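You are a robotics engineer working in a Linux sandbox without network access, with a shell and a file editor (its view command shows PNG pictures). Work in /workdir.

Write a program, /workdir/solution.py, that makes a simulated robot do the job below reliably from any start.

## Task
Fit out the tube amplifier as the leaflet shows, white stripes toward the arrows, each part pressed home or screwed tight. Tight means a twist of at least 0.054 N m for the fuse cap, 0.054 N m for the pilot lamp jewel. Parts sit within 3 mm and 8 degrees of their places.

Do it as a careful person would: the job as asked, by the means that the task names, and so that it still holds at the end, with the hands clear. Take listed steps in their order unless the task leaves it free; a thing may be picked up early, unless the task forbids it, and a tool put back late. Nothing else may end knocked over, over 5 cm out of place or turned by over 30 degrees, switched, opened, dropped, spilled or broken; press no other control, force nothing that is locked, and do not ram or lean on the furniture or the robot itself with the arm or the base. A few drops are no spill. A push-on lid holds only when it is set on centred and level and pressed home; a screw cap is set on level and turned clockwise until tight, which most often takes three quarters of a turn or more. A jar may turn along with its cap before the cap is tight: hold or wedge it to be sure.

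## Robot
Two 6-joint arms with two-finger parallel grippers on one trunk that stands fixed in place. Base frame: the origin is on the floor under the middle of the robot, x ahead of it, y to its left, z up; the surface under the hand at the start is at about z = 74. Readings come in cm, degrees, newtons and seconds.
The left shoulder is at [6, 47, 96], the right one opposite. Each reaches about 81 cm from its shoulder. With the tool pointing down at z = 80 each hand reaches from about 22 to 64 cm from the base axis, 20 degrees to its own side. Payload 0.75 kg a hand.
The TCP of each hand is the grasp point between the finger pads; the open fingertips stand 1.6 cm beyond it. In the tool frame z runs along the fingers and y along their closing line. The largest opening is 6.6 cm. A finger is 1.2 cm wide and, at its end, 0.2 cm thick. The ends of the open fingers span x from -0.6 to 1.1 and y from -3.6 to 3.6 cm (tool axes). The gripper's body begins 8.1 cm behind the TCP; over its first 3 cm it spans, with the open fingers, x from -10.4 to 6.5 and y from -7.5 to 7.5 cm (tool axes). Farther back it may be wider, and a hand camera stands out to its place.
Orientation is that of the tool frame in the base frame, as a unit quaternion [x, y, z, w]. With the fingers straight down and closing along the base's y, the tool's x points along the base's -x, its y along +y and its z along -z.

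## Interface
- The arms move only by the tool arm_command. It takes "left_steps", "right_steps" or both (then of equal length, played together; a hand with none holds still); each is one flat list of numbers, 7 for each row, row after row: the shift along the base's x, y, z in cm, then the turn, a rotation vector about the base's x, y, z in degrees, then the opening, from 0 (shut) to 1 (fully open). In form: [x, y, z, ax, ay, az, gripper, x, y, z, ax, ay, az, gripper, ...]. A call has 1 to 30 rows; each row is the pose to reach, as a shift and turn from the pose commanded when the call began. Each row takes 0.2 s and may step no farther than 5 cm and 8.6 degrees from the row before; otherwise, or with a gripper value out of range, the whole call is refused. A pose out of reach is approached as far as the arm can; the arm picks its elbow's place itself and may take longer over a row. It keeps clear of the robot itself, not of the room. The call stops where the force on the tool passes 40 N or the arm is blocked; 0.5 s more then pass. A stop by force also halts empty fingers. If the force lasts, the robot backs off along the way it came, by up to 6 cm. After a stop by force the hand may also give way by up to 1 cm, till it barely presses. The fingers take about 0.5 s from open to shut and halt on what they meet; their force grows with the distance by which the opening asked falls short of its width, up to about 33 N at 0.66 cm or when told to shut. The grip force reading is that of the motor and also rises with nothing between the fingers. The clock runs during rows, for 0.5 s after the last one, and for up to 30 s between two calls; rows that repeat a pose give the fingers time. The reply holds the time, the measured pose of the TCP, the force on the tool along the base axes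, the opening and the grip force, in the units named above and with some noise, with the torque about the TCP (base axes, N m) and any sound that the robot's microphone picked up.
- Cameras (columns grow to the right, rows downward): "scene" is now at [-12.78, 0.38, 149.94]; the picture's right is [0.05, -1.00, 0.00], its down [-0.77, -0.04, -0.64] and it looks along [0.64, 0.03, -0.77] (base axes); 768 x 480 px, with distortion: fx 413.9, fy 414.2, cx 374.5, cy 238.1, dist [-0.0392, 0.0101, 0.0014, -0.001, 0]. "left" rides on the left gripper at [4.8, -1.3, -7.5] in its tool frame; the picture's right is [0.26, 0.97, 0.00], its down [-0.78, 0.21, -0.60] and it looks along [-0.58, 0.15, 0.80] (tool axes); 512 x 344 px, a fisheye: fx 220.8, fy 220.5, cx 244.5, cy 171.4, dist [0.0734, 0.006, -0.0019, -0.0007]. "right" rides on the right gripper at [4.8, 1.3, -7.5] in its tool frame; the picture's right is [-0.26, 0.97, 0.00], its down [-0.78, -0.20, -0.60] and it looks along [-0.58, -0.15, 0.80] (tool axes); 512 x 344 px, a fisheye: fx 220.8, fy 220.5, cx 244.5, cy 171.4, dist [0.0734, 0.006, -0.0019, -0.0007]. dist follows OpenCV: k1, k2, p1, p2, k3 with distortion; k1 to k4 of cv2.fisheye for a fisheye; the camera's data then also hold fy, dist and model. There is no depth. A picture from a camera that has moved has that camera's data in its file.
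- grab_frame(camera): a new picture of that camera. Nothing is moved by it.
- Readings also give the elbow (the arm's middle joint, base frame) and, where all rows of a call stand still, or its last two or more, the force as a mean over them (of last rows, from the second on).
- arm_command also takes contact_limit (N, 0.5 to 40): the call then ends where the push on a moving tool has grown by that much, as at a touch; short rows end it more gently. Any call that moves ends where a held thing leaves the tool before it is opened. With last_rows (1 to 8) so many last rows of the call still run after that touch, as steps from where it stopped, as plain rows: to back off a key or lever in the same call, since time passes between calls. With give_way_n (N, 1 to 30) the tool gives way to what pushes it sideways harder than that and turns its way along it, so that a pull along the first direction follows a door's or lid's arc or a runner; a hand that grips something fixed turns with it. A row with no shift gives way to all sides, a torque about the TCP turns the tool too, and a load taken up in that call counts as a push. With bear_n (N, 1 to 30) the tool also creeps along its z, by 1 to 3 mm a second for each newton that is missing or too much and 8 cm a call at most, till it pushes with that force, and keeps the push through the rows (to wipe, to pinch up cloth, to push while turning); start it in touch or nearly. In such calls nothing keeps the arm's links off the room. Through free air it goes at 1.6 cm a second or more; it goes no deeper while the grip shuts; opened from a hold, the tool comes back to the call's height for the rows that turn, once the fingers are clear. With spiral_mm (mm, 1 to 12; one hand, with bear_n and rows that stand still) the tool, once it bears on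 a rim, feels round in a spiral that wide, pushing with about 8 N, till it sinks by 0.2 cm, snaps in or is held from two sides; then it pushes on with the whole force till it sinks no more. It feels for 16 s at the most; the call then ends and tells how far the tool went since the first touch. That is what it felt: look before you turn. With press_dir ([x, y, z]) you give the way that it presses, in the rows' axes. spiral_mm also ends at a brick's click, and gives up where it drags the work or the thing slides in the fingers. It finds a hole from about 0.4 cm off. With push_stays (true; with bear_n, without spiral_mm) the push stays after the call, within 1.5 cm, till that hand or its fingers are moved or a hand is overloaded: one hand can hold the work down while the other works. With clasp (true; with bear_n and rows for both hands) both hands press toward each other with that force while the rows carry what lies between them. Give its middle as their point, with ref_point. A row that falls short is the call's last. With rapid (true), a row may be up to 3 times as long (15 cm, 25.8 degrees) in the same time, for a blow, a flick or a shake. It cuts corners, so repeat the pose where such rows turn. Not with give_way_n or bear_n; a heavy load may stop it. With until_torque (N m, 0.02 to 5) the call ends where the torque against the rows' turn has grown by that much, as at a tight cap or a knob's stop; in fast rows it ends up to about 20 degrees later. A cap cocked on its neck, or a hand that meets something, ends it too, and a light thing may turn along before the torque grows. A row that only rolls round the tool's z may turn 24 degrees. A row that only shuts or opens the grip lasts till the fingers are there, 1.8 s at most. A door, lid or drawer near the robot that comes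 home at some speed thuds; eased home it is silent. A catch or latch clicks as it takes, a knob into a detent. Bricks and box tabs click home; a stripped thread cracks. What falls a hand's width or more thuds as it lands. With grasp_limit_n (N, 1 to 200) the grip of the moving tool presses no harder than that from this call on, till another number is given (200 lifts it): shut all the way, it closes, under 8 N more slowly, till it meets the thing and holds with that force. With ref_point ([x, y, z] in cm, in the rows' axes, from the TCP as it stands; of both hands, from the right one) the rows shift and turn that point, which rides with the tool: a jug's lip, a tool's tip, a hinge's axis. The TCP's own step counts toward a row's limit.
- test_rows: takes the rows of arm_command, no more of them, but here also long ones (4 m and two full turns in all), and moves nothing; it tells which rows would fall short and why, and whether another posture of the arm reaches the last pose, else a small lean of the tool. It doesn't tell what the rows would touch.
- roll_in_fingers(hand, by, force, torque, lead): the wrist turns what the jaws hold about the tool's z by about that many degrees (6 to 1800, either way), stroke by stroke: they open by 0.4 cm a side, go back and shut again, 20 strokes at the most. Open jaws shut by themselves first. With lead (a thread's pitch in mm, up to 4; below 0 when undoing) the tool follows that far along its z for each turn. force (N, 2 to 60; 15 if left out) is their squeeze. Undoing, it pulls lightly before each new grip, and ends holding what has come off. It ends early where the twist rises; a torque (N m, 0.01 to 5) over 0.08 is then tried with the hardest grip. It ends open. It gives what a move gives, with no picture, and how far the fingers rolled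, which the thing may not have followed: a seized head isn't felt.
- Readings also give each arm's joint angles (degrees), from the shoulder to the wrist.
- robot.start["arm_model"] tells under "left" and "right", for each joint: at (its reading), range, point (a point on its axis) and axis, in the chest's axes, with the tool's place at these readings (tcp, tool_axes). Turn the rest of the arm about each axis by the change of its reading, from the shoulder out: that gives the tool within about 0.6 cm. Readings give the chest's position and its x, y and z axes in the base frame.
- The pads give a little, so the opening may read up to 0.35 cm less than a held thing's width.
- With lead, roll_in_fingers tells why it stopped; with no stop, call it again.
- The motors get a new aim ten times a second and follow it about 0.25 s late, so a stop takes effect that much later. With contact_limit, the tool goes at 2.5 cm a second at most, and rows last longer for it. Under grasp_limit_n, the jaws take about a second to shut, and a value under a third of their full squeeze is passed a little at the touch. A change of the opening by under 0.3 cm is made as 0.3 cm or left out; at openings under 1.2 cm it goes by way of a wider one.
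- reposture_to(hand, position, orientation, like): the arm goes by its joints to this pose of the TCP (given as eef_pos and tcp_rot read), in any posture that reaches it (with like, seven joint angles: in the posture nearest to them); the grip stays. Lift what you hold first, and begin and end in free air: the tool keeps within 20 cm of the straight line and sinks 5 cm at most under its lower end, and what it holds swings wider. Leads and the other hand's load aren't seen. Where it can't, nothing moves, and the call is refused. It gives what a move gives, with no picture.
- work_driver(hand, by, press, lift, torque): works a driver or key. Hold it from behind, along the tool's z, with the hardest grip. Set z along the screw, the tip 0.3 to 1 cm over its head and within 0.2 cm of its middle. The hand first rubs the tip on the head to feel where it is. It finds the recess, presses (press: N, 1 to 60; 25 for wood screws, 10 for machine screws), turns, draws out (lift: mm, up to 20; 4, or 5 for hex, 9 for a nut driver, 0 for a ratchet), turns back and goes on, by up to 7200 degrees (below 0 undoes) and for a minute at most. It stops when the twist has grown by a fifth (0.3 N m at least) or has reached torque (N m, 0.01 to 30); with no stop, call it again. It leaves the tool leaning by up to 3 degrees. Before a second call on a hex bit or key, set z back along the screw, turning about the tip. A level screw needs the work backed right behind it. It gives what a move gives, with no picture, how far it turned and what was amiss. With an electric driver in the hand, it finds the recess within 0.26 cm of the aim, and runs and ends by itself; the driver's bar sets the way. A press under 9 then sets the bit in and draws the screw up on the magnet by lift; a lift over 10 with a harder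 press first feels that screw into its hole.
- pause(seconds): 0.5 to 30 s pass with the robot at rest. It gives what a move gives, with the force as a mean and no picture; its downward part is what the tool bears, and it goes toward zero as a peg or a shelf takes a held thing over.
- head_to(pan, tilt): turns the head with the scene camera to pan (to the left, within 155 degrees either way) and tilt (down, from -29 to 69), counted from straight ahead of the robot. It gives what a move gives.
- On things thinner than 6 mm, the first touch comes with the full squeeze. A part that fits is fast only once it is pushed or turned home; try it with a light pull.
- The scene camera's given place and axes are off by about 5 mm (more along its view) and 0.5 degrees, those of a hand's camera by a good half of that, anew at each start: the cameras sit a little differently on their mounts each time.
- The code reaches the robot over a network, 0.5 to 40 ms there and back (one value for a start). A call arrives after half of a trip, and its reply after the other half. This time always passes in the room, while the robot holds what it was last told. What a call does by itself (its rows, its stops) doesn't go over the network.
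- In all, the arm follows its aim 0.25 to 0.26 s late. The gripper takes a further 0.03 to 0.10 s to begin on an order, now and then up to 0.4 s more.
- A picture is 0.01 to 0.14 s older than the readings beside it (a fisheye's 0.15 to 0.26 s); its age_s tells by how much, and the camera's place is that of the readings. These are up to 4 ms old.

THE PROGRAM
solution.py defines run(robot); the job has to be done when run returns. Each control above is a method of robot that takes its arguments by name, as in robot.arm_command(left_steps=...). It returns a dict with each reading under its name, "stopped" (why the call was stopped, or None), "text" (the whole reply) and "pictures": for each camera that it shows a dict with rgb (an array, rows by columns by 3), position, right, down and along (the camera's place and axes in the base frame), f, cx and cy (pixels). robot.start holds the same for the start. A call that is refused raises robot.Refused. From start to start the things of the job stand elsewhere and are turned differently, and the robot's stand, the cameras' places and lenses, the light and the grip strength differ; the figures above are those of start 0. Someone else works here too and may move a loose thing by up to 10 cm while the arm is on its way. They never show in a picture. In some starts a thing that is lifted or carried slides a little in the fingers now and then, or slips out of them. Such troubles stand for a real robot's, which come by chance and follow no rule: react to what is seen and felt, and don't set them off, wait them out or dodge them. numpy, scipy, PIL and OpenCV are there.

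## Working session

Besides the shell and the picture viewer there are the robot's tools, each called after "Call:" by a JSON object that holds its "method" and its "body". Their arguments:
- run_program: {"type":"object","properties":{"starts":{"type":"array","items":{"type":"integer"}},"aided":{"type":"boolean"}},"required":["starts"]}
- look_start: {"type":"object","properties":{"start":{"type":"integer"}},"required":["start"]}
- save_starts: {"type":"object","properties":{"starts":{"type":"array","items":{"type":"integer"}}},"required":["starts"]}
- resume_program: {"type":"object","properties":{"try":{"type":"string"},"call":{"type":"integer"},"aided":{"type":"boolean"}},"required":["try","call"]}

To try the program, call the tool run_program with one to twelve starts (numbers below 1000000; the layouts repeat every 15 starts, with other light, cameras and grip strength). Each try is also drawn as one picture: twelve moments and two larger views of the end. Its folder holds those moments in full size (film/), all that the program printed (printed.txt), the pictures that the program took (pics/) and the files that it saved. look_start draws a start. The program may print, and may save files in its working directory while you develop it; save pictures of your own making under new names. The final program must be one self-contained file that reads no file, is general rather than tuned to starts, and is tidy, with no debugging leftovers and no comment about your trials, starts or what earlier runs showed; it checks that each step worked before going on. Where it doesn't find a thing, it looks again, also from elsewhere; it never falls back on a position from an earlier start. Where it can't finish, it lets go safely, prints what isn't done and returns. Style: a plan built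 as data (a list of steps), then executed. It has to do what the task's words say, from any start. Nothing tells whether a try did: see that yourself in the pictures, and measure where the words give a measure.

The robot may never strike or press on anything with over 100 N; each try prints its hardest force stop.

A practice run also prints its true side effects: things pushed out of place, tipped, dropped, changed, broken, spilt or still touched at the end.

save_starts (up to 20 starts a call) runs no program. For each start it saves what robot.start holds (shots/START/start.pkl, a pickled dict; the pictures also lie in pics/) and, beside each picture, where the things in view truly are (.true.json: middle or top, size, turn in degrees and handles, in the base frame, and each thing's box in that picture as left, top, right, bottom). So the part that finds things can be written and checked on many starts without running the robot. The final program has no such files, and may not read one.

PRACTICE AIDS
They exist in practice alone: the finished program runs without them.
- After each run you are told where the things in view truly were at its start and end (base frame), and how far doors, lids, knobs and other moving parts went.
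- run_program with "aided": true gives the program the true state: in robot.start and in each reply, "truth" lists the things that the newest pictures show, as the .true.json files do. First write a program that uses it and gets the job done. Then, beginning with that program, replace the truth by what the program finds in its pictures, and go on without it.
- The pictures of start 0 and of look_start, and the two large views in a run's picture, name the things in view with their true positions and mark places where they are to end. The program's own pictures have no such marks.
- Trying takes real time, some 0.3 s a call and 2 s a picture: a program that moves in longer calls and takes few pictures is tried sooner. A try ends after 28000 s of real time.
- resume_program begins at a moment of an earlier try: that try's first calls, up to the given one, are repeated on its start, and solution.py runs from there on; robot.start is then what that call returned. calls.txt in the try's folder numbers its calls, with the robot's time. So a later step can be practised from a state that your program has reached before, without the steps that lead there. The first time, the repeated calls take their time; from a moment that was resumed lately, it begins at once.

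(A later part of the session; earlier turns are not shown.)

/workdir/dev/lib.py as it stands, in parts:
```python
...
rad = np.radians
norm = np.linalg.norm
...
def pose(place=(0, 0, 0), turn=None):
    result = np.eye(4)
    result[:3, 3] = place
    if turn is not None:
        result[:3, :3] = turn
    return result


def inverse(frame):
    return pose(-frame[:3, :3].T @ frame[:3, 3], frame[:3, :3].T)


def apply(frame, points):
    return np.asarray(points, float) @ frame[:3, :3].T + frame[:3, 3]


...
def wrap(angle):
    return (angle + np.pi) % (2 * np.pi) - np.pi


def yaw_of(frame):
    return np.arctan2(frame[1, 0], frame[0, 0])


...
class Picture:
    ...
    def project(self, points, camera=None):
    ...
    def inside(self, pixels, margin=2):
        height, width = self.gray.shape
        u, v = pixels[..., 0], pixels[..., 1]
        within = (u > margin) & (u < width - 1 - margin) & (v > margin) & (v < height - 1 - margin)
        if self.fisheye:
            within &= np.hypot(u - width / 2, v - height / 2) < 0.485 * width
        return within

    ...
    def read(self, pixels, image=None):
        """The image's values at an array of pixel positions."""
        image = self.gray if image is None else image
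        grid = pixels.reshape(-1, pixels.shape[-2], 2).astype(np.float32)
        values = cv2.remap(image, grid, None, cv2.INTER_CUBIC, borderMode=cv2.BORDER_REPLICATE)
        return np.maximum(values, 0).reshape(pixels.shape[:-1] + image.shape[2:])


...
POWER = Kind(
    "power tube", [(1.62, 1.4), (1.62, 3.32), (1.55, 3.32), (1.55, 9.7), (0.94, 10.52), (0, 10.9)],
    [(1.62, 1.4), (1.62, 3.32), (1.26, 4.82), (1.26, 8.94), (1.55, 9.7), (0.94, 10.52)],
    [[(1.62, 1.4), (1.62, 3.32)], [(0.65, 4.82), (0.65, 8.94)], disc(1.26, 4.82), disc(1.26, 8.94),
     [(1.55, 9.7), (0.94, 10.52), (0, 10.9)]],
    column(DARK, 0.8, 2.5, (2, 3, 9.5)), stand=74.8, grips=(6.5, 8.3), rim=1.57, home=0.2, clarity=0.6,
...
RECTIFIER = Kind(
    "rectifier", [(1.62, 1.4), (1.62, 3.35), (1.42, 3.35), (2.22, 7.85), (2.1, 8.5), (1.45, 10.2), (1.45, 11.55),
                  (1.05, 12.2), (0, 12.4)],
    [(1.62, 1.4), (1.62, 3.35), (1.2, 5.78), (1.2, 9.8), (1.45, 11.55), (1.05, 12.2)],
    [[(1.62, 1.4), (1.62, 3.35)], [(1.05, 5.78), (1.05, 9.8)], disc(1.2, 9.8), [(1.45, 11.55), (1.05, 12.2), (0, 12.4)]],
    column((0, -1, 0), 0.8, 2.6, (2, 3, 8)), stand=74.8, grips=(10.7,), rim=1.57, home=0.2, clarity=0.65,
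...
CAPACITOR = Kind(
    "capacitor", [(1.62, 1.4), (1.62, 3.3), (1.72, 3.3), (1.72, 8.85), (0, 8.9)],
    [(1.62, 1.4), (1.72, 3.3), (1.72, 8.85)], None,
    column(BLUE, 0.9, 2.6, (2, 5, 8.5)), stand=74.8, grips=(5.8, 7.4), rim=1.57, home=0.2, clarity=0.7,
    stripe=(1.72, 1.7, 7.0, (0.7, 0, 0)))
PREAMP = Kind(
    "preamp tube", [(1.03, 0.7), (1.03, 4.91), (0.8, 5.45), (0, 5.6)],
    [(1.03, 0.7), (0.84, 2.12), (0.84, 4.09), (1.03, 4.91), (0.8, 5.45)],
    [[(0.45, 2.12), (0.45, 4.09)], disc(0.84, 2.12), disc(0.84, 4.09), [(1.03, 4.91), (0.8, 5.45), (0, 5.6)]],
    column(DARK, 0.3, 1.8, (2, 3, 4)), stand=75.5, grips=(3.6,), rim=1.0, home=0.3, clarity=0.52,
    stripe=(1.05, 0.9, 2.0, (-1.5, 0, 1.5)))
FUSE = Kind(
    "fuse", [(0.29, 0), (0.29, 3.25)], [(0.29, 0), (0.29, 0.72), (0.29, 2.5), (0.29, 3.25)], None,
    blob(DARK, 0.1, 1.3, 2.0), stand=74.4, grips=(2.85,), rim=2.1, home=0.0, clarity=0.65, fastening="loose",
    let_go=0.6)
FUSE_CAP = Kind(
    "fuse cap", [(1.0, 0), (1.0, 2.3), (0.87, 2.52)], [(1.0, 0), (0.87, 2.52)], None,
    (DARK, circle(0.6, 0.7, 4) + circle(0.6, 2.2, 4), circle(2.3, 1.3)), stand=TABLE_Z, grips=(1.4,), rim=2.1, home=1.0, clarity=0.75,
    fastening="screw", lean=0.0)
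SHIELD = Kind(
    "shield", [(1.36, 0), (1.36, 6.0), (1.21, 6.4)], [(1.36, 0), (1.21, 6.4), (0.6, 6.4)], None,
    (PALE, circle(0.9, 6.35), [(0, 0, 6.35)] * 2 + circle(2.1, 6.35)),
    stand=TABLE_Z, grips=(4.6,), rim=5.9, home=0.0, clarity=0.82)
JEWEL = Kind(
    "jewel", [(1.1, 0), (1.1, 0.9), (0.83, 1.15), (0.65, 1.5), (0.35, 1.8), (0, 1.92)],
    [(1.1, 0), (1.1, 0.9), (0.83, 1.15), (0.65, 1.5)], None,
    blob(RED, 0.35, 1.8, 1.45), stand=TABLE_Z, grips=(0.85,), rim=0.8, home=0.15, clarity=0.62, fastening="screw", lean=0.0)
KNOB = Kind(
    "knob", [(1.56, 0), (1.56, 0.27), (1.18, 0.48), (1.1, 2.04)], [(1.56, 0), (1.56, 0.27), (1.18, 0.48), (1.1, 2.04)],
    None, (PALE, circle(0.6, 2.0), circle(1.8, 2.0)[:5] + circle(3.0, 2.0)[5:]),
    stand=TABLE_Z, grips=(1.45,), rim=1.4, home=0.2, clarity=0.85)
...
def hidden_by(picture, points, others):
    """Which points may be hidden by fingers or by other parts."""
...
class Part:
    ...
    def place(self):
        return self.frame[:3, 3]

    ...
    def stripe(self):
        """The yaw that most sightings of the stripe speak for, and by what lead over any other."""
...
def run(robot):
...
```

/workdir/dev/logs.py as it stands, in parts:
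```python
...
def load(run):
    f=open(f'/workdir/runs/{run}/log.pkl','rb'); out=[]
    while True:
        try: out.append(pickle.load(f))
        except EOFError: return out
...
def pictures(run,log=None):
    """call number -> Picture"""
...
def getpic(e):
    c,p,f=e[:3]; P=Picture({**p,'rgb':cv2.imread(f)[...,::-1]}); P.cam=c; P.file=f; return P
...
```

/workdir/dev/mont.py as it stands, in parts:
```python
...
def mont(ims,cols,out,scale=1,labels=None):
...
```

Call:
{"method": "run_program", "body": {"starts": [45,49,54,55], "aided": true}}

```text
start 45: the program ran to its end; ended at 1372 s after 808 calls; force stops 1, the hardest at 40 N; side effects: none; picture: runs/022_start45/film.png
truly, at the start (base frame, cm): amplifier chassis middle [47.4, 8.9, 80.1], turned -89.0 degrees; power tube middle [66.8, 47.5, 80.2], turned -79.0 degrees; power tube middle [65.8, 41.1, 80.2], turned -134.0 degrees; power tube middle [64.9, 34.8, 80.2], turned -99.0 degrees; power tube middle [60.8, 48.4, 80.2], turned -44.0 degrees; rectifier tube middle [69.7, -23.5, 81.0], turned -111.0 degrees; plug-in capacitor middle [69.3, -16.7, 79.2], turned -56.0 degrees; plug-in capacitor middle [70.1, -29.7, 79.2], turned -136.0 degrees; preamp tube middle [59.9, 42.0, 78.3], turned -119.0 degrees; tube shield middle [28.8, 26.9, 77.1], turned -113.0 degrees; control knob middle [34.4, -13.6, 75.0], turned -103.0 degrees; preamp tube middle [58.9, 35.7, 78.3], turned -59.0 degrees; tube shield middle [46.5, 42.5, 77.1], turned -65.0 degrees; control knob middle [53.8, -27.0, 75.0], turned -65.0 degrees; preamp tube middle [53.4, 36.5, 78.3], turned -89.0 degrees; tube shield middle [42.9, 31.2, 77.1], turned -113.0 degrees
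truly, at the end (base frame, cm): amplifier chassis middle [47.4, 8.9, 80.1], turned -89.0 degrees; glass fuse middle [42.9, 3.0, 81.2], turned -86.0 degrees; power tube middle [48.2, 11.8, 85.3], turned -89.0 degrees; power tube middle [48.0, 23.4, 85.3], turned -89.0 degrees; power tube middle [48.1, 17.6, 85.3], turned -89.0 degrees; power tube middle [48.3, 6.0, 85.3], turned -91.0 degrees; rectifier tube middle [48.4, 0.2, 86.0], turned -89.0 degrees; plug-in capacitor middle [42.9, -3.3, 84.3], turned -92.0 degrees; plug-in capacitor middle [48.3, -5.6, 84.3], turned -90.0 degrees; preamp tube middle [60.0, 42.0, 78.3], turned -118.0 degrees; tube shield middle [28.8, 26.9, 77.1], turned -113.0 degrees; control knob middle [34.4, -13.6, 75.0], turned -103.0 degrees; preamp tube middle [59.1, 35.6, 78.3], turned -56.0 degrees; tube shield middle [46.5, 42.5, 77.1], turned -65.0 degrees; control knob middle [53.8, -27.0, 75.0], turned -65.0 degrees; preamp tube middle [53.6, 36.5, 78.3], turned -82.0 degrees
RUE d [0.08 0.02 0.  ] yaw 34 tilt 0
[764]  lower h -0.13 off [-0.11  0.05] rot [0.  0.4 0.2] F [-6.1  0.6  3.7]
[767]  took opening 1.91 of 2.06 pad off [ 0.16 -0.1  -0.01]
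[770]   stripe 0.1 sd inf s 0.00
[770]  view None fits 0.49 0.59 moved [ 0.15 -0.01  0.14] marks 34 [0.02 0.   0.03] at [-0.14 -4.16  4.44] yaw 0.1 tilt [-0.1 -0.2] TRUE d [-0.03 -0.13  0.06] yaw 23 tilt 0
[772]   stripe -54.3 sd 1.5 s 0.10
[772]  view None fits 0.51 0.51 moved [ 0.17 -0.01  0.17] marks 36 [-0.01  0.01  0.02] at [-0.15 -4.43  2.21] yaw 0.1 tilt [-0.3 -0.3] TRUE d [-0.03 -0.16 -0.01] yaw 23 tilt 0
[781]  lower h 0.10 off [0.05 0.  ] rot [ 0.3 -0.  -0. ] F [-2.7  5.1 12. ]
[789]  pressed [-0.08 -4.44  0.31] yaw 0.1 tilt [0.3 0.1] []
fuse and preamp tubes: the preamp tube does not snap in
[803]  lower h 0.01 off [ 0.03 -0.06] rot [0.5 0.6 0.1] F [-2.1  0.5  4.5]
Traceback (most recent call last):
  File "solution.py", line 1612, in execute
    fitter.fit(kind, spot)
    ~~~~~~~~~~^^^^^^^^^^^^
  File "solution.py", line 1666, in new
    r=old(*a,**k)
  File "solution.py", line 1571, in fit
    self.fasten(arm)
    ~~~~~~~~~~~^^^^^
  File "solution.py", line 1666, in new
    r=old(*a,**k)
  File "solution.py", line 1526, in fasten
    raise Trouble(f"the {load.part.kind.name} does not snap in")
<run_path>.Trouble: the preamp tube does not snap in

During handling of the above exception, another exception occurred:

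Traceback (most recent call last):
  File "solution.py", line 1731, in run
    try: _run(r)
         ~~~~^^^
  File "solution.py", line 1626, in run
    undone = execute(fitter, [(title, kind, spot) for title, fittings in PLAN for kind, spot in fittings])
  File "solution.py", line 1616, in execute
    fitter.recover()
    ~~~~~~~~~~~~~~^^
  File "solution.py", line 1590, in recover
    self.survey()
    ~~~~~~~~~~~^^
  File "solution.py", line 1666, in new
    r=old(*a,**k)
  File "solution.py", line 1354, in survey
    self.park(arm)
    ~~~~~~~~~^^^^^
  File "solution.py", line 1309, in park
    self.travel(arm, goal)
    ~~~~~~~~~~~^^^^^^^^^^^
  File "solution.py", line 1303, in travel
    up, across, down = find_way(arm, self.bench.room(load and load.part), goal, points)
                       ~~~~~~~~^^^^^^^^^^^^^^^^^^^^^^^^^^^^^^^^^^^^^^^^^^^^^^^^^^^^^^^^
  File "solution.py", line 1252, in find_way
    raise Trouble(f"there is no free way for the {arm.side} arm")
<run_path>.Trouble: there is no free way for the right arm
real time 1255, cpu 42, calls 808

start 49: the program ran to its end; ended at 2189 s after 1137 calls; force stops 0; side effects: none; picture: runs/022_start49/film.png
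truly, at the start (base frame, cm): amplifier chassis middle [49.8, -2.7, 80.1], turned -89.0 degrees; power tube middle [66.0, 39.0, 80.2], turned -87.0 degrees; power tube middle [64.2, 32.8, 80.2], turned -142.0 degrees; power tube middle [62.4, 26.7, 80.2], turned -107.0 degrees; power tube middle [60.3, 40.7, 80.2], turned -52.0 degrees; rectifier tube middle [59.6, -35.6, 81.0], turned -108.0 degrees; plug-in capacitor middle [58.8, -28.9, 79.2], turned -53.0 degrees; plug-in capacitor middle [60.3, -41.8, 79.2], turned -133.0 degrees; preamp tube middle [58.5, 34.5, 78.3], turned -127.0 degrees; tube shield middle [39.7, 23.9, 77.1], turned -105.0 degrees; control knob middle [29.2, -13.6, 75.0], turned -65.0 degrees; preamp tube middle [56.7, 28.4, 78.3], turned -67.0 degrees; tube shield middle [34.6, 15.3, 77.1], turned -114.0 degrees; control knob middle [38.7, -25.6, 75.0], turned -102.0 degrees; preamp tube middle [51.3, 30.0, 78.3], turned -97.0 degrees; tube shield middle [32.2, 26.9, 77.1], turned -117.0 degrees
truly, at the end (base frame, cm): amplifier chassis middle [49.8, -2.8, 80.1], turned -89.0 degrees; power tube middle [50.7, -5.6, 85.3], turned -91.0 degrees; power tube middle [50.3, 11.8, 85.3], turned -88.0 degrees; power tube middle [50.6, 0.2, 85.3], turned -93.0 degrees; power tube middle [50.4, 6.0, 85.3], turned -89.0 degrees; rectifier tube middle [50.8, -11.4, 86.0], turned -88.0 degrees; plug-in capacitor middle [45.5, -15.1, 84.3], turned -90.0 degrees; plug-in capacitor middle [51.1, -17.2, 84.3], turned -88.0 degrees; preamp tube middle [58.5, 34.5, 78.3], turned -126.0 degrees; tube shield middle [39.2, 23.8, 77.1], turned -102.0 degrees; control knob middle [40.9, -5.5, 80.9], turned 64.0 degrees; preamp tube middle [54.4, 28.8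, 77.2], turned -114.0 degrees; tube shield middle [34.6, 15.3, 77.1], turned -114.0 degrees; control knob middle [41.2, -17.5, 80.9], turned 117.0 degrees; preamp tube middle [45.5, 21.9, 75.1], turned 115.0 degrees; tube shield middle [32.2, 26.9, 77.1], turned -117.0 degrees
.01] marks 25 [-0.06 -0.   -0.01] at [ 2.51 -8.78  2.64] yaw -138.9 tilt [0.2 0.3] TRUE d [ 0.04 -0.16 -0.04] yaw 156 tilt 0
[1065]  lower h 0.12 off [-0.02  0.03] rot [-0.4  0.4 -0.1] F [-2.1 -4.4  6.6]
   [1071] heard: snap
[1072]  pressed [ 2.52 -8.89  0.13] yaw -139.0 tilt [-0.4  0.5] ['snap']
[1075]  END TRUE d [ 0.04 -0.15  0.  ] yaw 153 tilt 0
[1075] ===== knob (8.5, -8.8) 
[1075] choose right [ 41.06 -33.39  74.  ] cost 0.1 h 1.4 lean 18 head -126 turn 54 
[1078]  locate 1 True 0.83 [ 41.13 -33.43] 
[1080]  locate 1 True 0.78 [ 41.14 -33.45] 
[1080]  locate 2 True 0.79 [ 41.14 -33.44] 
[1083]  lower h 0.04 off [0.03 0.  ] rot [ 0.1  0.2 -0. ] F [-0.3 -0.7  4.6]
[1084]  took opening 2.16 of 2.26 pad off [ 0.02 -0.01  0.01]
[1087]  view None fits 0.47 0.48 moved [ 0.01 -0.02 -0.05] marks None [0. 0. 0.] at [ 8.5  -8.84  3.78] yaw 143.2 tilt [0.5 0.3] 
[1089]  view None fits 0.56 0.57 moved [ 0.01  0.02 -0.01] marks None [0. 0. 0.] at [ 8.35 -8.88  2.53] yaw 143.1 tilt [ 0.7 -0.1] 
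[1098]  lower h 0.13 off [0.02 0.  ] rot [-0.5 -0.2 -0.3] F [-5.8 -7.3  6. ]
   [1099] heard: snap
[1100]  pressed [ 8.49 -8.78  0.22] yaw 142.7 tilt [-0.5 -0.5] ['snap']
[1103]  END 
[1103] ===== knob (14.5, -8.8) 
[1103] choose right [ 38.91 -25.69  74.  ] cost 0.1 h 1.4 lean 12 head 168 turn -132 
[1106]  locate 1 True 0.71 [ 38.93 -25.75] TRUE d [-0.03 -0.16  0.  ] yaw -13 tilt 0
[1108]  locate 1 True 0.63 [ 38.93 -25.75] TRUE d [-0.02 -0.17  0.  ] yaw -13 tilt 0
[1108]  locate 2 True 0.67 [ 38.93 -25.75] TRUE d [-0.02 -0.16  0.  ] yaw -13 tilt 0
[1111]  lower h -0.11 off [0.05 0.03] rot [ 0.1  0.  -0. ] F [-8.2 -5.6  2.4]
[1112]  took opening 2.27 of 2.26 pad off [ 0.05  0.05 -0.11]
[1116]  view None fits 0.62 0.65 moved [-0.02  0.02 -0.02] marks None [0. 0. 0.] at [14.6  -8.87  3.82] yaw -42.8 tilt [-0.4  1. ] TRUE d [-0.05 -0.08 -0.02] yaw -153 tilt 0
[1118]  view None fits 0.69 0.70 moved [-0.03  0.01 -0.01] marks None [0. 0. 0.] at [14.52 -8.78  2.61] yaw -42.8 tilt [-0.  -0.3] TRUE d [ 0.03 -0.08 -0.11] yaw -153 tilt 1
[1127]  lower h 0.13 off [0.03 0.03] rot [-0.5  0.3 -0.1] F [-2.8 -1.4 12. ]
   [1131] heard: snap
[1132]  pressed [14.49 -8.82  0.23] yaw -43.0 tilt [-0.5  0.2] ['snap']
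[1135]  END TRUE d [ 0.05 -0.06  0.  ] yaw -154 tilt 0
Not done: preamp tube at (0.0, -4.4); preamp tube at (-5.8, -4.4); preamp tube at (-11.6, -4.4); shield at (0.0, -4.4); shield at (-5.8, -4.4); shield at (-11.6, -4.4); jewel at (-15.1, -8.8)
real time 1782, cpu 92, calls 1137

start 54: the program ran to its end; ended at 193 s after 106 calls; force stops 0; side effects: ta power3 is still touched; picture: runs/022_start54/film.png
truly, at the start (base frame, cm): amplifier chassis middle [57.6, -3.0, 80.1], turned -94.0 degrees; power tube middle [59.7, 37.1, 80.2], turned -58.0 degrees; power tube middle [61.0, 30.8, 80.2], turned -113.0 degrees; power tube middle [62.4, 24.6, 80.2], turned -78.0 degrees; power tube middle [53.8, 35.8, 80.2], turned -23.0 degrees; rectifier tube middle [59.7, -36.9, 81.0], turned -105.0 degrees; plug-in capacitor middle [58.5, -30.2, 79.2], turned -50.0 degrees; plug-in capacitor middle [60.8, -43.0, 79.2], turned -130.0 degrees; preamp tube middle [55.2, 29.5, 78.3], turned -98.0 degrees; tube shield middle [31.7, 14.3, 77.1], turned -92.0 degrees; control knob middle [38.2, -15.9, 75.0], turned -92.0 degrees; preamp tube middle [56.5, 23.3, 78.3], turned -38.0 degrees; tube shield middle [38.9, 25.2, 77.1], turned -99.0 degrees; control knob middle [37.8, -24.1, 75.0], turned -114.0 degrees; preamp tube middle [51.1, 22.1, 78.3], turned -68.0 degrees; tube shield middle [32.6, 21.7, 77.1], turned -112.0 degrees
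truly, at the end (base frame, cm): amplifier chassis middle [57.6, -3.0, 80.1], turned -94.0 degrees; glass fuse middle [53.5, -34.6, 76.0], turned -80.0 degrees; power tube middle [59.7, 37.1, 80.2], turned -58.0 degrees; power tube middle [61.0, 30.8, 80.2], turned -113.0 degrees; power tube middle [62.4, 24.6, 80.2], turned -78.0 degrees; power tube middle [58.5, -6.0, 91.4], turned -97.0 degrees; rectifier tube middle [59.7, -36.9, 81.0], turned -105.0 degrees; plug-in capacitor middle [58.5, -30.2, 79.2], turned -50.0 degrees; plug-in capacitor middle [60.8, -43.0, 79.2], turned -130.0 degrees; tube shield middle [31.7, 14.3, 77.1], turned -92.0 degrees; control knob middle [38.2, -15.9, 75.0], turned -92.0 degrees; preamp tube middle [56.5, 23.3, 78.3], turned -38.0 degrees; tube shield middle [38.9, 25.2, 77.1], turned -99.0 degrees; control knob middle [37.8, -24.1, 75.0], turned -114.0 degrees; preamp tube middle [51.1, 22.1, 78.3], turned -68.0 degrees; tube shield middle [32.6, 21.7, 77.1], turned -112.0 degrees
5  0.11  0.  ] yaw 73 tilt 0
[91]   stripe 73.7 sd inf s 0.00
[93]  locate 1 False 0.35 [59.47 37.49] TRUE d [-0.02 -0.    0.  ] yaw 36 tilt 0
[93]  locate 1 False 0.00 [61.1  31.17] TRUE d [-0.02 -0.35  0.  ] yaw -19 tilt 0
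[93]  locate 1 False 0.00 [62.51 25.17] TRUE d [ 0.19 -0.35  0.  ] yaw 16 tilt 0
[93]  locate 1 True 0.48 [53.75 36.69] TRUE d [0.05 0.12 0.  ] yaw 73 tilt 0
[93]   stripe 75.7 sd 1.0 s 0.46
[93] choose left [53.75 36.69 74.8 ] cost 3.2 h 8.3 lean 48 head 42 turn -76 
[95]  locate 1 True 0.55 [53.77 36.66] TRUE d [0.02 0.1  0.  ] yaw 73 tilt 0
[98]  locate 1 True 0.56 [53.65 36.59] TRUE d [-0.05  0.21  0.  ] yaw 73 tilt 0
[98]  locate 2 True 0.46 [53.69 36.6 ] TRUE d [-0.04  0.17  0.  ] yaw 73 tilt 0
[100]  lower h 0.09 off [0.06 0.09] rot [ 0.4 -0.1 -0.3] F [ 1.6 -1.   5.3]
[101]  took opening 2.95 of 3.10 pad off [0.07 0.09 0.08]
[105]   stripe -2.1 sd 0.9 s 0.57
[105]  view None fits 0.57 0.58 moved [-0.09 -0.04  0.11] marks None [0. 0. 0.] at [3.   1.19 5.58] yaw -2.1 tilt [-1.  -0.5] TRUE d [-0.07 -0.19 -0.18] yaw -3 tilt 1
power tubes: the power tube can't be fitted with this grip
Traceback (most recent call last):
  File "solution.py", line 1612, in execute
    fitter.fit(kind, spot)
    ~~~~~~~~~~^^^^^^^^^^^^
  File "solution.py", line 1666, in new
    r=old(*a,**k)
  File "solution.py", line 1570, in fit
    self.insert(arm, raised(seat, kind.let_go))
    ~~~~~~~~~~~^^^^^^^^^^^^^^^^^^^^^^^^^^^^^^^^
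  File "solution.py", line 1501, in insert
    raise Trouble(f"the {kind.name} can't be fitted with this grip")
<run_path>.Trouble: the power tube can't be fitted with this grip

During handling of the above exception, another exception occurred:

Traceback (most recent call last):
  File "solution.py", line 1731, in run
    try: _run(r)
         ~~~~^^^
  File "solution.py", line 1626, in run
    undone = execute(fitter, [(title, kind, spot) for title, fittings in PLAN for kind, spot in fittings])
  File "solution.py", line 1616, in execute
    fitter.recover()
    ~~~~~~~~~~~~~~^^
  File "solution.py", line 1586, in recover
    self.lift(arm, 2)
    ~~~~~~~~~^^^^^^^^
  File "solution.py", line 1423, in lift
    checked(arm.line_to(raised(arm.tool, height), pace=0.7, rest=2), arm)
            ~~~~~~~~~~~^^^^^^^^^^^^^^^^^^^^^^^^^^^^^^^^^^^^^^^^^^^^
  File "solution.py", line 796, in line_to
    raise Trouble(f"the {self.side} arm can't reach there")
<run_path>.Trouble: the left arm can't reach there
real time 188, cpu 16, calls 106

start 55: the program ran to its end; ended at 2131 s after 1230 calls; force stops 0; side effects: none; picture: runs/022_start55/film.png
truly, at the start (base frame, cm): amplifier chassis middle [58.1, -2.6, 80.1], turned -84.0 degrees; power tube middle [65.5, 39.2, 80.2], turned -63.0 degrees; power tube middle [66.3, 32.9, 80.2], turned -118.0 degrees; power tube middle [67.1, 26.5, 80.2], turned -83.0 degrees; power tube middle [59.6, 38.5, 80.2], turned -28.0 degrees; rectifier tube middle [63.2, -36.2, 81.0], turned -109.0 degrees; plug-in capacitor middle [62.4, -29.4, 79.2], turned -54.0 degrees; plug-in capacitor middle [63.9, -42.3, 79.2], turned -134.0 degrees; preamp tube middle [60.3, 32.2, 78.3], turned -103.0 degrees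; tube shield middle [37.4, 23.8, 77.1], turned -57.0 degrees; control knob middle [32.8, -21.5, 75.0], turned -73.0 degrees; preamp tube middle [61.1, 25.8, 78.3], turned -43.0 degrees; tube shield middle [43.1, 19.9, 77.1], turned -73.0 degrees; control knob middle [46.7, -34.9, 75.0], turned -111.0 degrees; preamp tube middle [55.5, 25.1, 78.3], turned -73.0 degrees; tube shield middle [45.8, 28.5, 77.1], turned -88.0 degrees
truly, at the end (base frame, cm): amplifier chassis middle [58.1, -2.6, 80.1], turned -84.0 degrees; power tube middle [57.4, 11.9, 85.3], turned -82.0 degrees; power tube middle [58.6, 0.3, 85.3], turned -87.0 degrees; power tube middle [58.0, 6.1, 85.3], turned -87.0 degrees; power tube middle [59.1, -5.4, 85.3], turned -86.0 degrees; rectifier tube middle [59.7, -11.2, 86.0], turned -82.0 degrees; plug-in capacitor middle [62.4, -29.4, 79.2], turned -53.0 degrees; plug-in capacitor middle [63.9, -42.3, 79.2], turned -133.0 degrees; preamp tube middle [52.3, 8.4, 82.7], turned -85.0 degrees; tube shield middle [37.4, 23.8, 77.1], turned -57.0 degrees; control knob middle [50.0, -12.0, 80.9], turned 150.0 degrees; preamp tube middle [63.1, 17.1, 75.0], turned 96.0 degrees; tube shield middle [52.9, 2.7, 82.8], turned 148.0 degrees; control knob middle [49.4, -6.0, 80.9], turned 141.0 degrees; preamp tube middle [51.2, 20.3, 75.0], turned -61.0 degrees; tube shield middle [52.3, 8.4, 82.8], turned 133.0 degrees
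.63 0.64 moved [ 0.03 -0.01 -0.07] marks 22 [-0.06 -0.01 -0.03] at [ 2.5  -8.71  2.51] yaw -23.7 tilt [-0.3  0.1] TRUE d [-0.03 -0.3  -0.01] yaw -135 tilt 0
[1164]  lower h 0.10 off [0.04 0.02] rot [-0.7  0.4 -0.1] F [-2.2 -4.1 10.1]
   [1168] heard: snap
[1169]  pressed [ 2.53 -8.86  0.18] yaw -23.8 tilt [-0.8  0.5] ['snap']
[1172]  END TRUE d [-0.03 -0.21  0.  ] yaw -135 tilt 0
[1172] ===== knob (8.5, -8.8) 
[1172] choose right [ 32.37 -21.56  74.  ] cost 0.0 h 1.4 lean 18 head -180 turn 222 
[1174]  locate 1 True 0.61 [ 32.35 -21.39] TRUE d [ 0.01 -0.29  0.  ] yaw 11 tilt 0
[1176]  locate 1 True 0.66 [ 32.35 -21.41] TRUE d [-0.01 -0.29  0.  ] yaw 11 tilt 0
[1176]  locate 2 True 0.63 [ 32.35 -21.41] TRUE d [-0.   -0.29  0.  ] yaw 11 tilt 0
[1178]  lower h -0.03 off [-0.01  0.05] rot [-0.1 -0.2  0.1] F [-2.3 -2.4  4.2]
[1179]  took opening 2.17 of 2.26 pad off [ 0.01  0.07 -0.04]
[1183]  view None fits 0.61 0.61 moved [ 0.02 -0.01  0.01] marks 23 [-0.02 -0.02  0.02] at [ 8.55 -8.78  3.92] yaw -53.7 tilt [0.4 0.7] TRUE d [ 0.05 -0.27 -0.02] yaw -126 tilt 0
[1185]  view None fits 0.62 0.62 moved [ 0.02 -0.03  0.02] marks 20 [-0.06 -0.1  -0.27] at [ 8.51 -8.72  2.44] yaw -53.9 tilt [-0.4  0.1] TRUE d [ 0.1  -0.33 -0.34] yaw -126 tilt 1
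[1194]  lower h 0.35 off [0.05 0.09] rot [-1.   0.1 -0.1] F [-16.2 -12.1  12.2]
   [1197] heard: snap
[1198]  pressed [ 8.5  -8.86  0.2 ] yaw -54.2 tilt [-1.   0.1] ['snap']
[1201]  END TRUE d [ 0.   -0.24  0.  ] yaw -126 tilt 0
[1201] ===== knob (14.5, -8.8) 
[1201] choose right [ 37.01 -30.28  74.  ] cost 0.0 h 1.4 lean 18 head 162 turn -114 
[1203]  locate 1 True 0.65 [ 36.99 -30.14] 
[1205]  locate 1 True 0.64 [ 37.   -30.12] 
[1205]  locate 2 True 0.63 [ 36.99 -30.13] 
[1208]  lower h -0.08 off [-0.04 -0.  ] rot [-0.2  0.1  0. ] F [-9.4 -3.8  2.8]
[1209]  took opening 2.29 of 2.26 pad off [-0.    0.05 -0.09]
[1212]  view None fits 0.63 0.62 moved [ 0.02 -0.03 -0.04] marks None [0. 0. 0.] at [14.53 -8.8   4.04] yaw -29.6 tilt [0.  0.2] 
[1214]  view None fits 0.56 0.57 moved [ 0.02 -0.05 -0.01] marks None [0. 0. 0.] at [14.43 -8.81  2.57] yaw -29.9 tilt [ 0.2 -0.1] 
[1221]  lower h 0.09 off [-0.02  0.02] rot [-0.5  0.1  0.1] F [-0.2 -1.7  5.8]
   [1224] heard: snap
[1225]  pressed [14.5  -8.82  0.19] yaw -29.8 tilt [-0.5  0.2] ['snap']
[1228]  END 
Not done: capacitor at (14.5, 1.0); capacitor at (12.2, -4.4); preamp tube at (0.0, -4.4); preamp tube at (-5.8, -4.4); shield at (0.0, -4.4)
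real time 1814, cpu 78, calls 1230
```

```bash
cd /workdir && grep -v "locate 1 False 0.00" runs/022_start49/printed.txt | awk '/===== fuse \(/{p=1} p' | cut -c1-190 | grep -v "locate 2" | head -120
```

```text
[285] ===== fuse (5.8, -4.4) 
[285] choose right [ 53.51 -32.93  74.4 ] cost 0.2 h 2.9 lean 12 head 12 turn 6 
[287]  locate 1 True 0.65 [ 53.63 -33.11] TRUE d [0.05 0.03 0.  ] yaw 6 tilt 0
[290]  locate 1 True 0.47 [ 53.7  -33.09] TRUE d [ 0.06 -0.05  0.  ] yaw 6 tilt 0
[292]  lower h 0.10 off [-0.    0.03] rot [ 0.  -0.1 -0. ] F [ 3.4 -0.4  5. ]
[293]  took opening 0.49 of 0.58 pad off [0.03 0.03 0.08]
[296]  view None fits 0.77 0.80 moved [0.04 0.03 0.01] marks 34 [-0.03  0.02  0.01] at [ 5.77 -4.26  5.28] yaw 95.3 tilt [ 0.2 -0.3] TRUE d [ 0.06 -0.14 -0.08] yaw 12 tilt 1
[298]  view None fits 0.51 0.56 moved [ 0.    0.01 -0.01] marks 39 [-0.03  0.01 -0.01] at [ 5.78 -4.43  3.96] yaw 94.9 tilt [ 0.1 -0. ] TRUE d [ 0.05 -0.07 -0.06] yaw 11 tilt 1
[308]  lower h -0.08 off [-0.09 -0.02] rot [-1.   0.8 -0.3] F [-3.1 -4.3  4.3]
[311]  END TRUE d [ 0.12 -0.2   0.  ] yaw 10 tilt 0
[311] ===== preamp tube (0.0, -4.4) 
[316]  locate 1 True 0.55 [58.97 34.26] TRUE d [ 0.02 -0.29  0.  ] yaw -38 tilt 0
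[316]   stripe -2.7 sd 1.3 s 0.17
[316]  locate 1 True 0.79 [57.11 28.21] TRUE d [ 0.06 -0.24  0.  ] yaw 22 tilt 0
[316]   stripe -31.1 sd 1.3 s 0.17
[316]  locate 1 True 0.68 [51.84 29.81] TRUE d [ 0.05 -0.37  0.  ] yaw -8 tilt 0
[316]   stripe 89.1 sd inf s 0.00
[318]  locate 1 True 0.63 [59.08 34.31] TRUE d [ 0.07 -0.4   0.  ] yaw -38 tilt 0
[318]   stripe -84.0 sd 1.7 s 0.14
[318]  locate 1 True 0.67 [51.88 29.9 ] TRUE d [ 0.14 -0.41  0.  ] yaw -8 tilt 0
[318]   stripe -113.7 sd 1.6 s 0.22
[320]  locate 1 True 0.65 [59.06 34.22] TRUE d [-0.02 -0.38  0.  ] yaw -38 tilt 0
[320]   stripe 28.2 sd 1.4 s 0.12
[320]  locate 1 True 0.57 [57.19 28.17] TRUE d [ 0.02 -0.32  0.  ] yaw 22 tilt 0
[320]   stripe -31.1 sd inf s 0.00
[320]  locate 1 True 0.84 [51.85 29.83] TRUE d [ 0.07 -0.38  0.  ] yaw -8 tilt 0
[320]   stripe -113.7 sd inf s 0.00
[323]  locate 1 True 0.60 [59.06 34.4 ] TRUE d [ 0.16 -0.39  0.  ] yaw -38 tilt 0
[323]   stripe -91.5 sd 1.3 s 0.13
[323]  locate 1 True 0.48 [57.27 28.34] TRUE d [ 0.19 -0.41  0.  ] yaw 22 tilt 0
[323]   stripe -63.2 sd 2.1 s 0.05
[326]  locate 1 True 0.52 [59.09 34.34] TRUE d [ 0.1  -0.42  0.  ] yaw -38 tilt 0
[326]   stripe 90.9 sd 1.3 s 0.06
[326]  locate 1 True 0.38 [57.22 28.23] TRUE d [ 0.09 -0.35  0.  ] yaw 22 tilt 0
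[326]   stripe -31.1 sd inf s 0.00
[326]  locate 1 True 0.49 [51.81 29.86] TRUE d [ 0.11 -0.35  0.  ] yaw -8 tilt 0
[326]   stripe -113.7 sd inf s 0.00
[329]  locate 1 True 0.57 [59.04 34.32] TRUE d [ 0.08 -0.37  0.  ] yaw -38 tilt 0
[329]   stripe -71.5 sd 2.1 s 0.24
[329]  locate 1 True 0.60 [51.85 29.88] TRUE d [ 0.13 -0.38  0.  ] yaw -8 tilt 0
[329]   stripe -113.7 sd inf s 0.00
[331]  locate 1 True 0.62 [59.01 34.22] TRUE d [-0.02 -0.33  0.  ] yaw -38 tilt 0
[331]   stripe 12.3 sd 1.3 s 0.09
[331]  locate 1 True 0.70 [57.18 28.14] TRUE d [-0.01 -0.32  0.  ] yaw 22 tilt 0
[331]   stripe -31.1 sd inf s 0.00
[334]  locate 1 True 0.55 [59.19 34.31] TRUE d [ 0.06 -0.51  0.  ] yaw -38 tilt 0
[334]   stripe -103.3 sd 1.3 s 0.26
[334]  locate 1 True 0.40 [57.37 28.29] TRUE d [ 0.15 -0.5   0.  ] yaw 22 tilt 0
[334]   stripe -31.1 sd inf s 0.00
[334]  locate 1 True 0.47 [52.11 29.89] TRUE d [ 0.13 -0.64  0.  ] yaw -8 tilt 0
[334]   stripe -142.7 sd 1.9 s 0.07
[337]  locate 1 True 0.45 [59.08 34.25] TRUE d [ 0.01 -0.4   0.  ] yaw -38 tilt 0
[337]   stripe 69.1 sd 2.0 s 0.07
[337]  locate 1 True 0.50 [57.24 28.13] TRUE d [-0.01 -0.37  0.  ] yaw 22 tilt 0
[337]   stripe -128.8 sd 1.8 s 0.10
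[337]  locate 1 True 0.74 [52.03 29.74] TRUE d [-0.02 -0.56  0.  ] yaw -8 tilt 0
[337]   stripe -113.7 sd inf s 0.00
[340]  locate 1 True 0.76 [59.06 34.25] TRUE d [ 0.01 -0.38  0.  ] yaw -38 tilt 0
[340]   stripe -88.6 sd inf s 0.00
[340]  locate 1 True 0.51 [57.16 28.16] TRUE d [ 0.01 -0.29  0.  ] yaw 22 tilt 0
[340]   stripe -4.8 sd 1.3 s 0.10
[340]  locate 1 True 0.44 [51.84 29.8 ] TRUE d [ 0.04 -0.37  0.  ] yaw -8 tilt 0
[340]   stripe -7.2 sd 1.1 s 0.22
[342]  locate 1 True 0.46 [59.02 34.3 ] TRUE d [ 0.06 -0.34  0.  ] yaw -38 tilt 0
[342]   stripe -35.7 sd 2.0 s 0.10
[342]  locate 1 True 0.60 [57.17 28.21] TRUE d [ 0.07 -0.31  0.  ] yaw 22 tilt 0
[342]   stripe -31.1 sd inf s 0.00
[342]  locate 1 True 0.68 [51.87 29.8 ] TRUE d [ 0.05 -0.4   0.  ] yaw -8 tilt 0
[342]   stripe -7.2 sd inf s 0.00
[344]  locate 1 True 0.57 [59.04 34.25] TRUE d [ 0.01 -0.36  0.  ] yaw -38 tilt 0
[344]   stripe 74.5 sd 1.7 s 0.07
[344]  locate 1 True 0.44 [57.17 28.12] TRUE d [-0.03 -0.3   0.  ] yaw 22 tilt 0
[344]   stripe 21.7 sd 1.4 s 0.22
[344]  locate 1 True 0.42 [51.82 29.77] TRUE d [ 0.01 -0.35  0.  ] yaw -8 tilt 0
[344]   stripe 48.7 sd 1.8 s 0.06
[347]  locate 1 True 0.40 [59.02 34.31] TRUE d [ 0.07 -0.34  0.  ] yaw -38 tilt 0
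[347]   stripe -37.2 sd 1.0 s 0.29
[347]  locate 1 True 0.53 [57.19 28.31] TRUE d [ 0.16 -0.32  0.  ] yaw 22 tilt 0
[347]   stripe -102.3 sd 1.3 s 0.05
[347]  locate 1 True 0.69 [51.93 29.89] TRUE d [ 0.14 -0.46  0.  ] yaw -8 tilt 0
[347]   stripe -130.3 sd 1.3 s 0.23
[350]  locate 1 True 0.50 [59.1  34.22] TRUE d [-0.03 -0.42  0.  ] yaw -38 tilt 0
[350]   stripe -37.1 sd inf s 0.00
[350]  locate 1 True 0.53 [57.23 28.16] TRUE d [ 0.01 -0.36  0.  ] yaw 22 tilt 0
[350]   stripe 75.2 sd 1.3 s 0.07
[350]  locate 1 True 0.74 [51.91 29.72] TRUE d [-0.04 -0.44  0.  ] yaw -8 tilt 0
[350]   stripe -130.3 sd inf s 0.00
[353]  locate 1 True 0.67 [59.07 34.28] TRUE d [ 0.04 -0.4   0.  ] yaw -38 tilt 0
[353]   stripe -36.5 sd 2.4 s 0.14
[353]  locate 1 True 0.67 [57.21 28.16] TRUE d [ 0.01 -0.34  0.  ] yaw 22 tilt 0
[353]   stripe 23.9 sd 1.8 s 0.11
[353]  locate 1 True 0.65 [51.86 29.79] TRUE d [ 0.04 -0.39  0.  ] yaw -8 tilt 0
[353]   stripe -130.3 sd inf s 0.00
[355]  locate 1 True 0.59 [58.98 34.15] TRUE d [-0.09 -0.3   0.  ] yaw -38 tilt 0
[355]   stripe 25.1 sd 1.7 s 0.19
[355]  locate 1 True 0.69 [57.13 28.11] TRUE d [-0.04 -0.27  0.  ] yaw 22 tilt 0
[355]   stripe 18.9 sd 1.3 s 0.06
[355]  locate 1 True 0.57 [51.82 29.76] TRUE d [ 0.01 -0.35  0.  ] yaw -8 tilt 0
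[355]   stripe -130.3 sd inf s 0.00
[357]  locate 1 True 0.50 [58.87 34.2 ] TRUE d [-0.04 -0.19  0.  ] yaw -38 tilt 0
[357]   stripe 8.1 sd 2.0 s 0.08
[357]  locate 1 True 0.66 [57.01 28.15] TRUE d [ 0.01 -0.14  0.  ] yaw 22 tilt 0
[357]   stripe 43.3 sd 2.7 s 0.03
[357]  locate 1 True 0.51 [51.66 29.76] TRUE d [ 0.01 -0.19  0.  ] yaw -8 tilt 0
[357]   stripe 14.8 sd 1.3 s 0.09
[359]  locate 1 True 0.56 [57.09 28.29] TRUE d [ 0.14 -0.22  0.  ] yaw 22 tilt 0
[359]   stripe -28.2 sd 1.8 s 0.17
[359]  locate 1 True 0.60 [51.78 29.87] TRUE d [ 0.12 -0.31  0.  ] yaw -8 tilt 0
[359]   stripe -56.9 sd 1.4 s 0.38
[361]  locate 1 True 0.41 [59.   34.15] TRUE d [-0.09 -0.32  0.  ] yaw -38 tilt 0
[361]   stripe 66.9 sd 2.3 s 0.00
[361]  locate 1 True 0.61 [51.78 29.71] TRUE d [-0.05 -0.31  0.  ] yaw -8 tilt 0
[361]   stripe 39.9 sd 1.3 s 0.14
[364]  locate 1 True 0.59 [59.07 34.29] TRUE d [ 0.05 -0.4   0.  ] yaw -38 tilt 0
[364]   stripe -79.3 sd 1.9 s 0.25
[364]  locate 1 True 0.65 [57.14 28.26] TRUE d [ 0.11 -0.27  0.  ] yaw 22 tilt 0
[364]   stripe -46.7 sd 1.6 s 0.17
[364]  locate 1 True 0.57 [51.82 29.84] TRUE d [ 0.09 -0.35  0.  ] yaw -8 tilt 0
[364]   stripe -109.3 sd 1.4 s 0.13
[367]  locate 1 True 0.73 [57.17 28.12] TRUE d [-0.02 -0.31  0.  ] yaw 22 tilt 0
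```

```bash
cd /workdir && cat >> dev/logs.py <<'E'

from types import SimpleNamespace as NS
KINDS={k.name:k for k in (POWER,RECTIFIER,CAPACITOR,PREAMP,FUSE,FUSE_CAP,SHIELD,JEWEL,KNOB)}
TN={POWER:'power',RECTIFIER:'rectif',CAPACITOR:'capac',PREAMP:'preamp',SHIELD:'shield',KNOB:'knob',FUSE:'fuse',FUSE_CAP:'fuse cap',JEWEL:'jewel'}
class Run:
    def __init__(s,run):
        s.name=run=run if '_' in run else [os.path.basename(r) for r in glob.glob('/workdir/runs/*_start'+run)][-1]
        s.log=load(run); s.P=pictures(run,s.log); s.looks={n:r for n,nm,k,r in s.log if nm=='note:look'}
        s.replies={n:r for n,nm,k,r in s.log if not nm.startswith('note')}
    def notes(s,name): return [(n,r) for n,nm,k,r in s.log if nm=='note:'+name]
    def pic(s,n):
        p=getpic(s.P[n])
        if n in s.looks: _,p.pose,p.hands=s.looks[n]; p.tool,p.opening=p.hands[0]
        return p
    def truth(s,n,kind,place):
        ts=[t for t in s.replies[n].get('truth',[]) if TN[kind] in t['name'] and norm(np.array(t['centre'][:2])-place[:2])<2.5]
        return ts[0] if ts else None
E
cat > dev/ds.py <<'E'
from logs import *
def stripe_data(runs,kinds):
    out=[]
    for r in runs:
        R=Run(r); last=None
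        for n,(kn,frame,res,oth) in R.notes('stripe'):
            k=KINDS[kn]
            if k not in kinds: continue
            t=R.truth(n,k,frame[:3,3])
            if not t or t['tilt']>8: continue
            if last is None or last[0]!=n: last=(n,R.pic(n))
            out.append(NS(run=r,n=n,kind=k,frame=frame,others=[NS(kind=KINDS[a],frame=b) for a,b in oth],pic=last[1],yaw=rad(t['yaw']),inhand=frame[2,3]>77))
    return out
def unroll(d,z0=0.4,z1=2.5,rows=42):
    radius=d.kind.stripe[0]; eye=apply(inverse(d.frame),d.pic.pose[:3,3]); aside=rad(np.arange(-84,85)); b=np.arctan2(eye[1],eye[0])
    an,h=np.meshgrid(b+aside,np.linspace(z1,z0,rows)); pts=apply(d.frame,np.stack([radius*np.cos(an),radius*np.sin(an),h],-1))
    d.true=np.degrees(wrap(d.yaw-yaw_of(d.frame)-np.pi/2-b)); d.elev=np.degrees(np.arctan2(eye[2]-1.4,np.hypot(*eye[:2])-radius)); d.dist=norm(eye-[0,0,1.4])
    return d.pic.read(d.pic.project(pts),d.pic.rgb), d.pic.inside(d.pic.project(pts))&~hidden_by(d.pic,pts,d.others)
if __name__=='__main__':
    D=stripe_data(['022_start45','022_start49','022_start55'],[PREAMP]); ims=[];lab=[]
    for d in D: d.im,d.seen=unroll(d)
    G=[d for d in D if abs(d.true)<60 and d.seen[20,int(d.true)+84]]; print(len(D),len(G))
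    rng=np.random.default_rng(0); G=[d for d in G if d.inhand][:12]+sorted(rng.choice([d for d in G if not d.inhand],48,replace=False),key=lambda d:d.elev)
    for d in G:
        im=np.clip(d.im[...,::-1]*1.2,0,255).astype(np.uint8); im=cv2.resize(im,None,fx=1.4,fy=2); im=cv2.copyMakeBorder(im,16,6,2,2,0)
        x=int((d.true+84.5)*1.4+2); cv2.line(im,(x,100),(x,106),(0,255,0),2); ims.append(im); lab.append('%s %d e%d d%d'%(d.run[-2:],d.n,d.elev,d.dist))
    mont(ims,6,'v/a.png',labels=lab)
E
python3 dev/ds.py
```

```text
503 210
```

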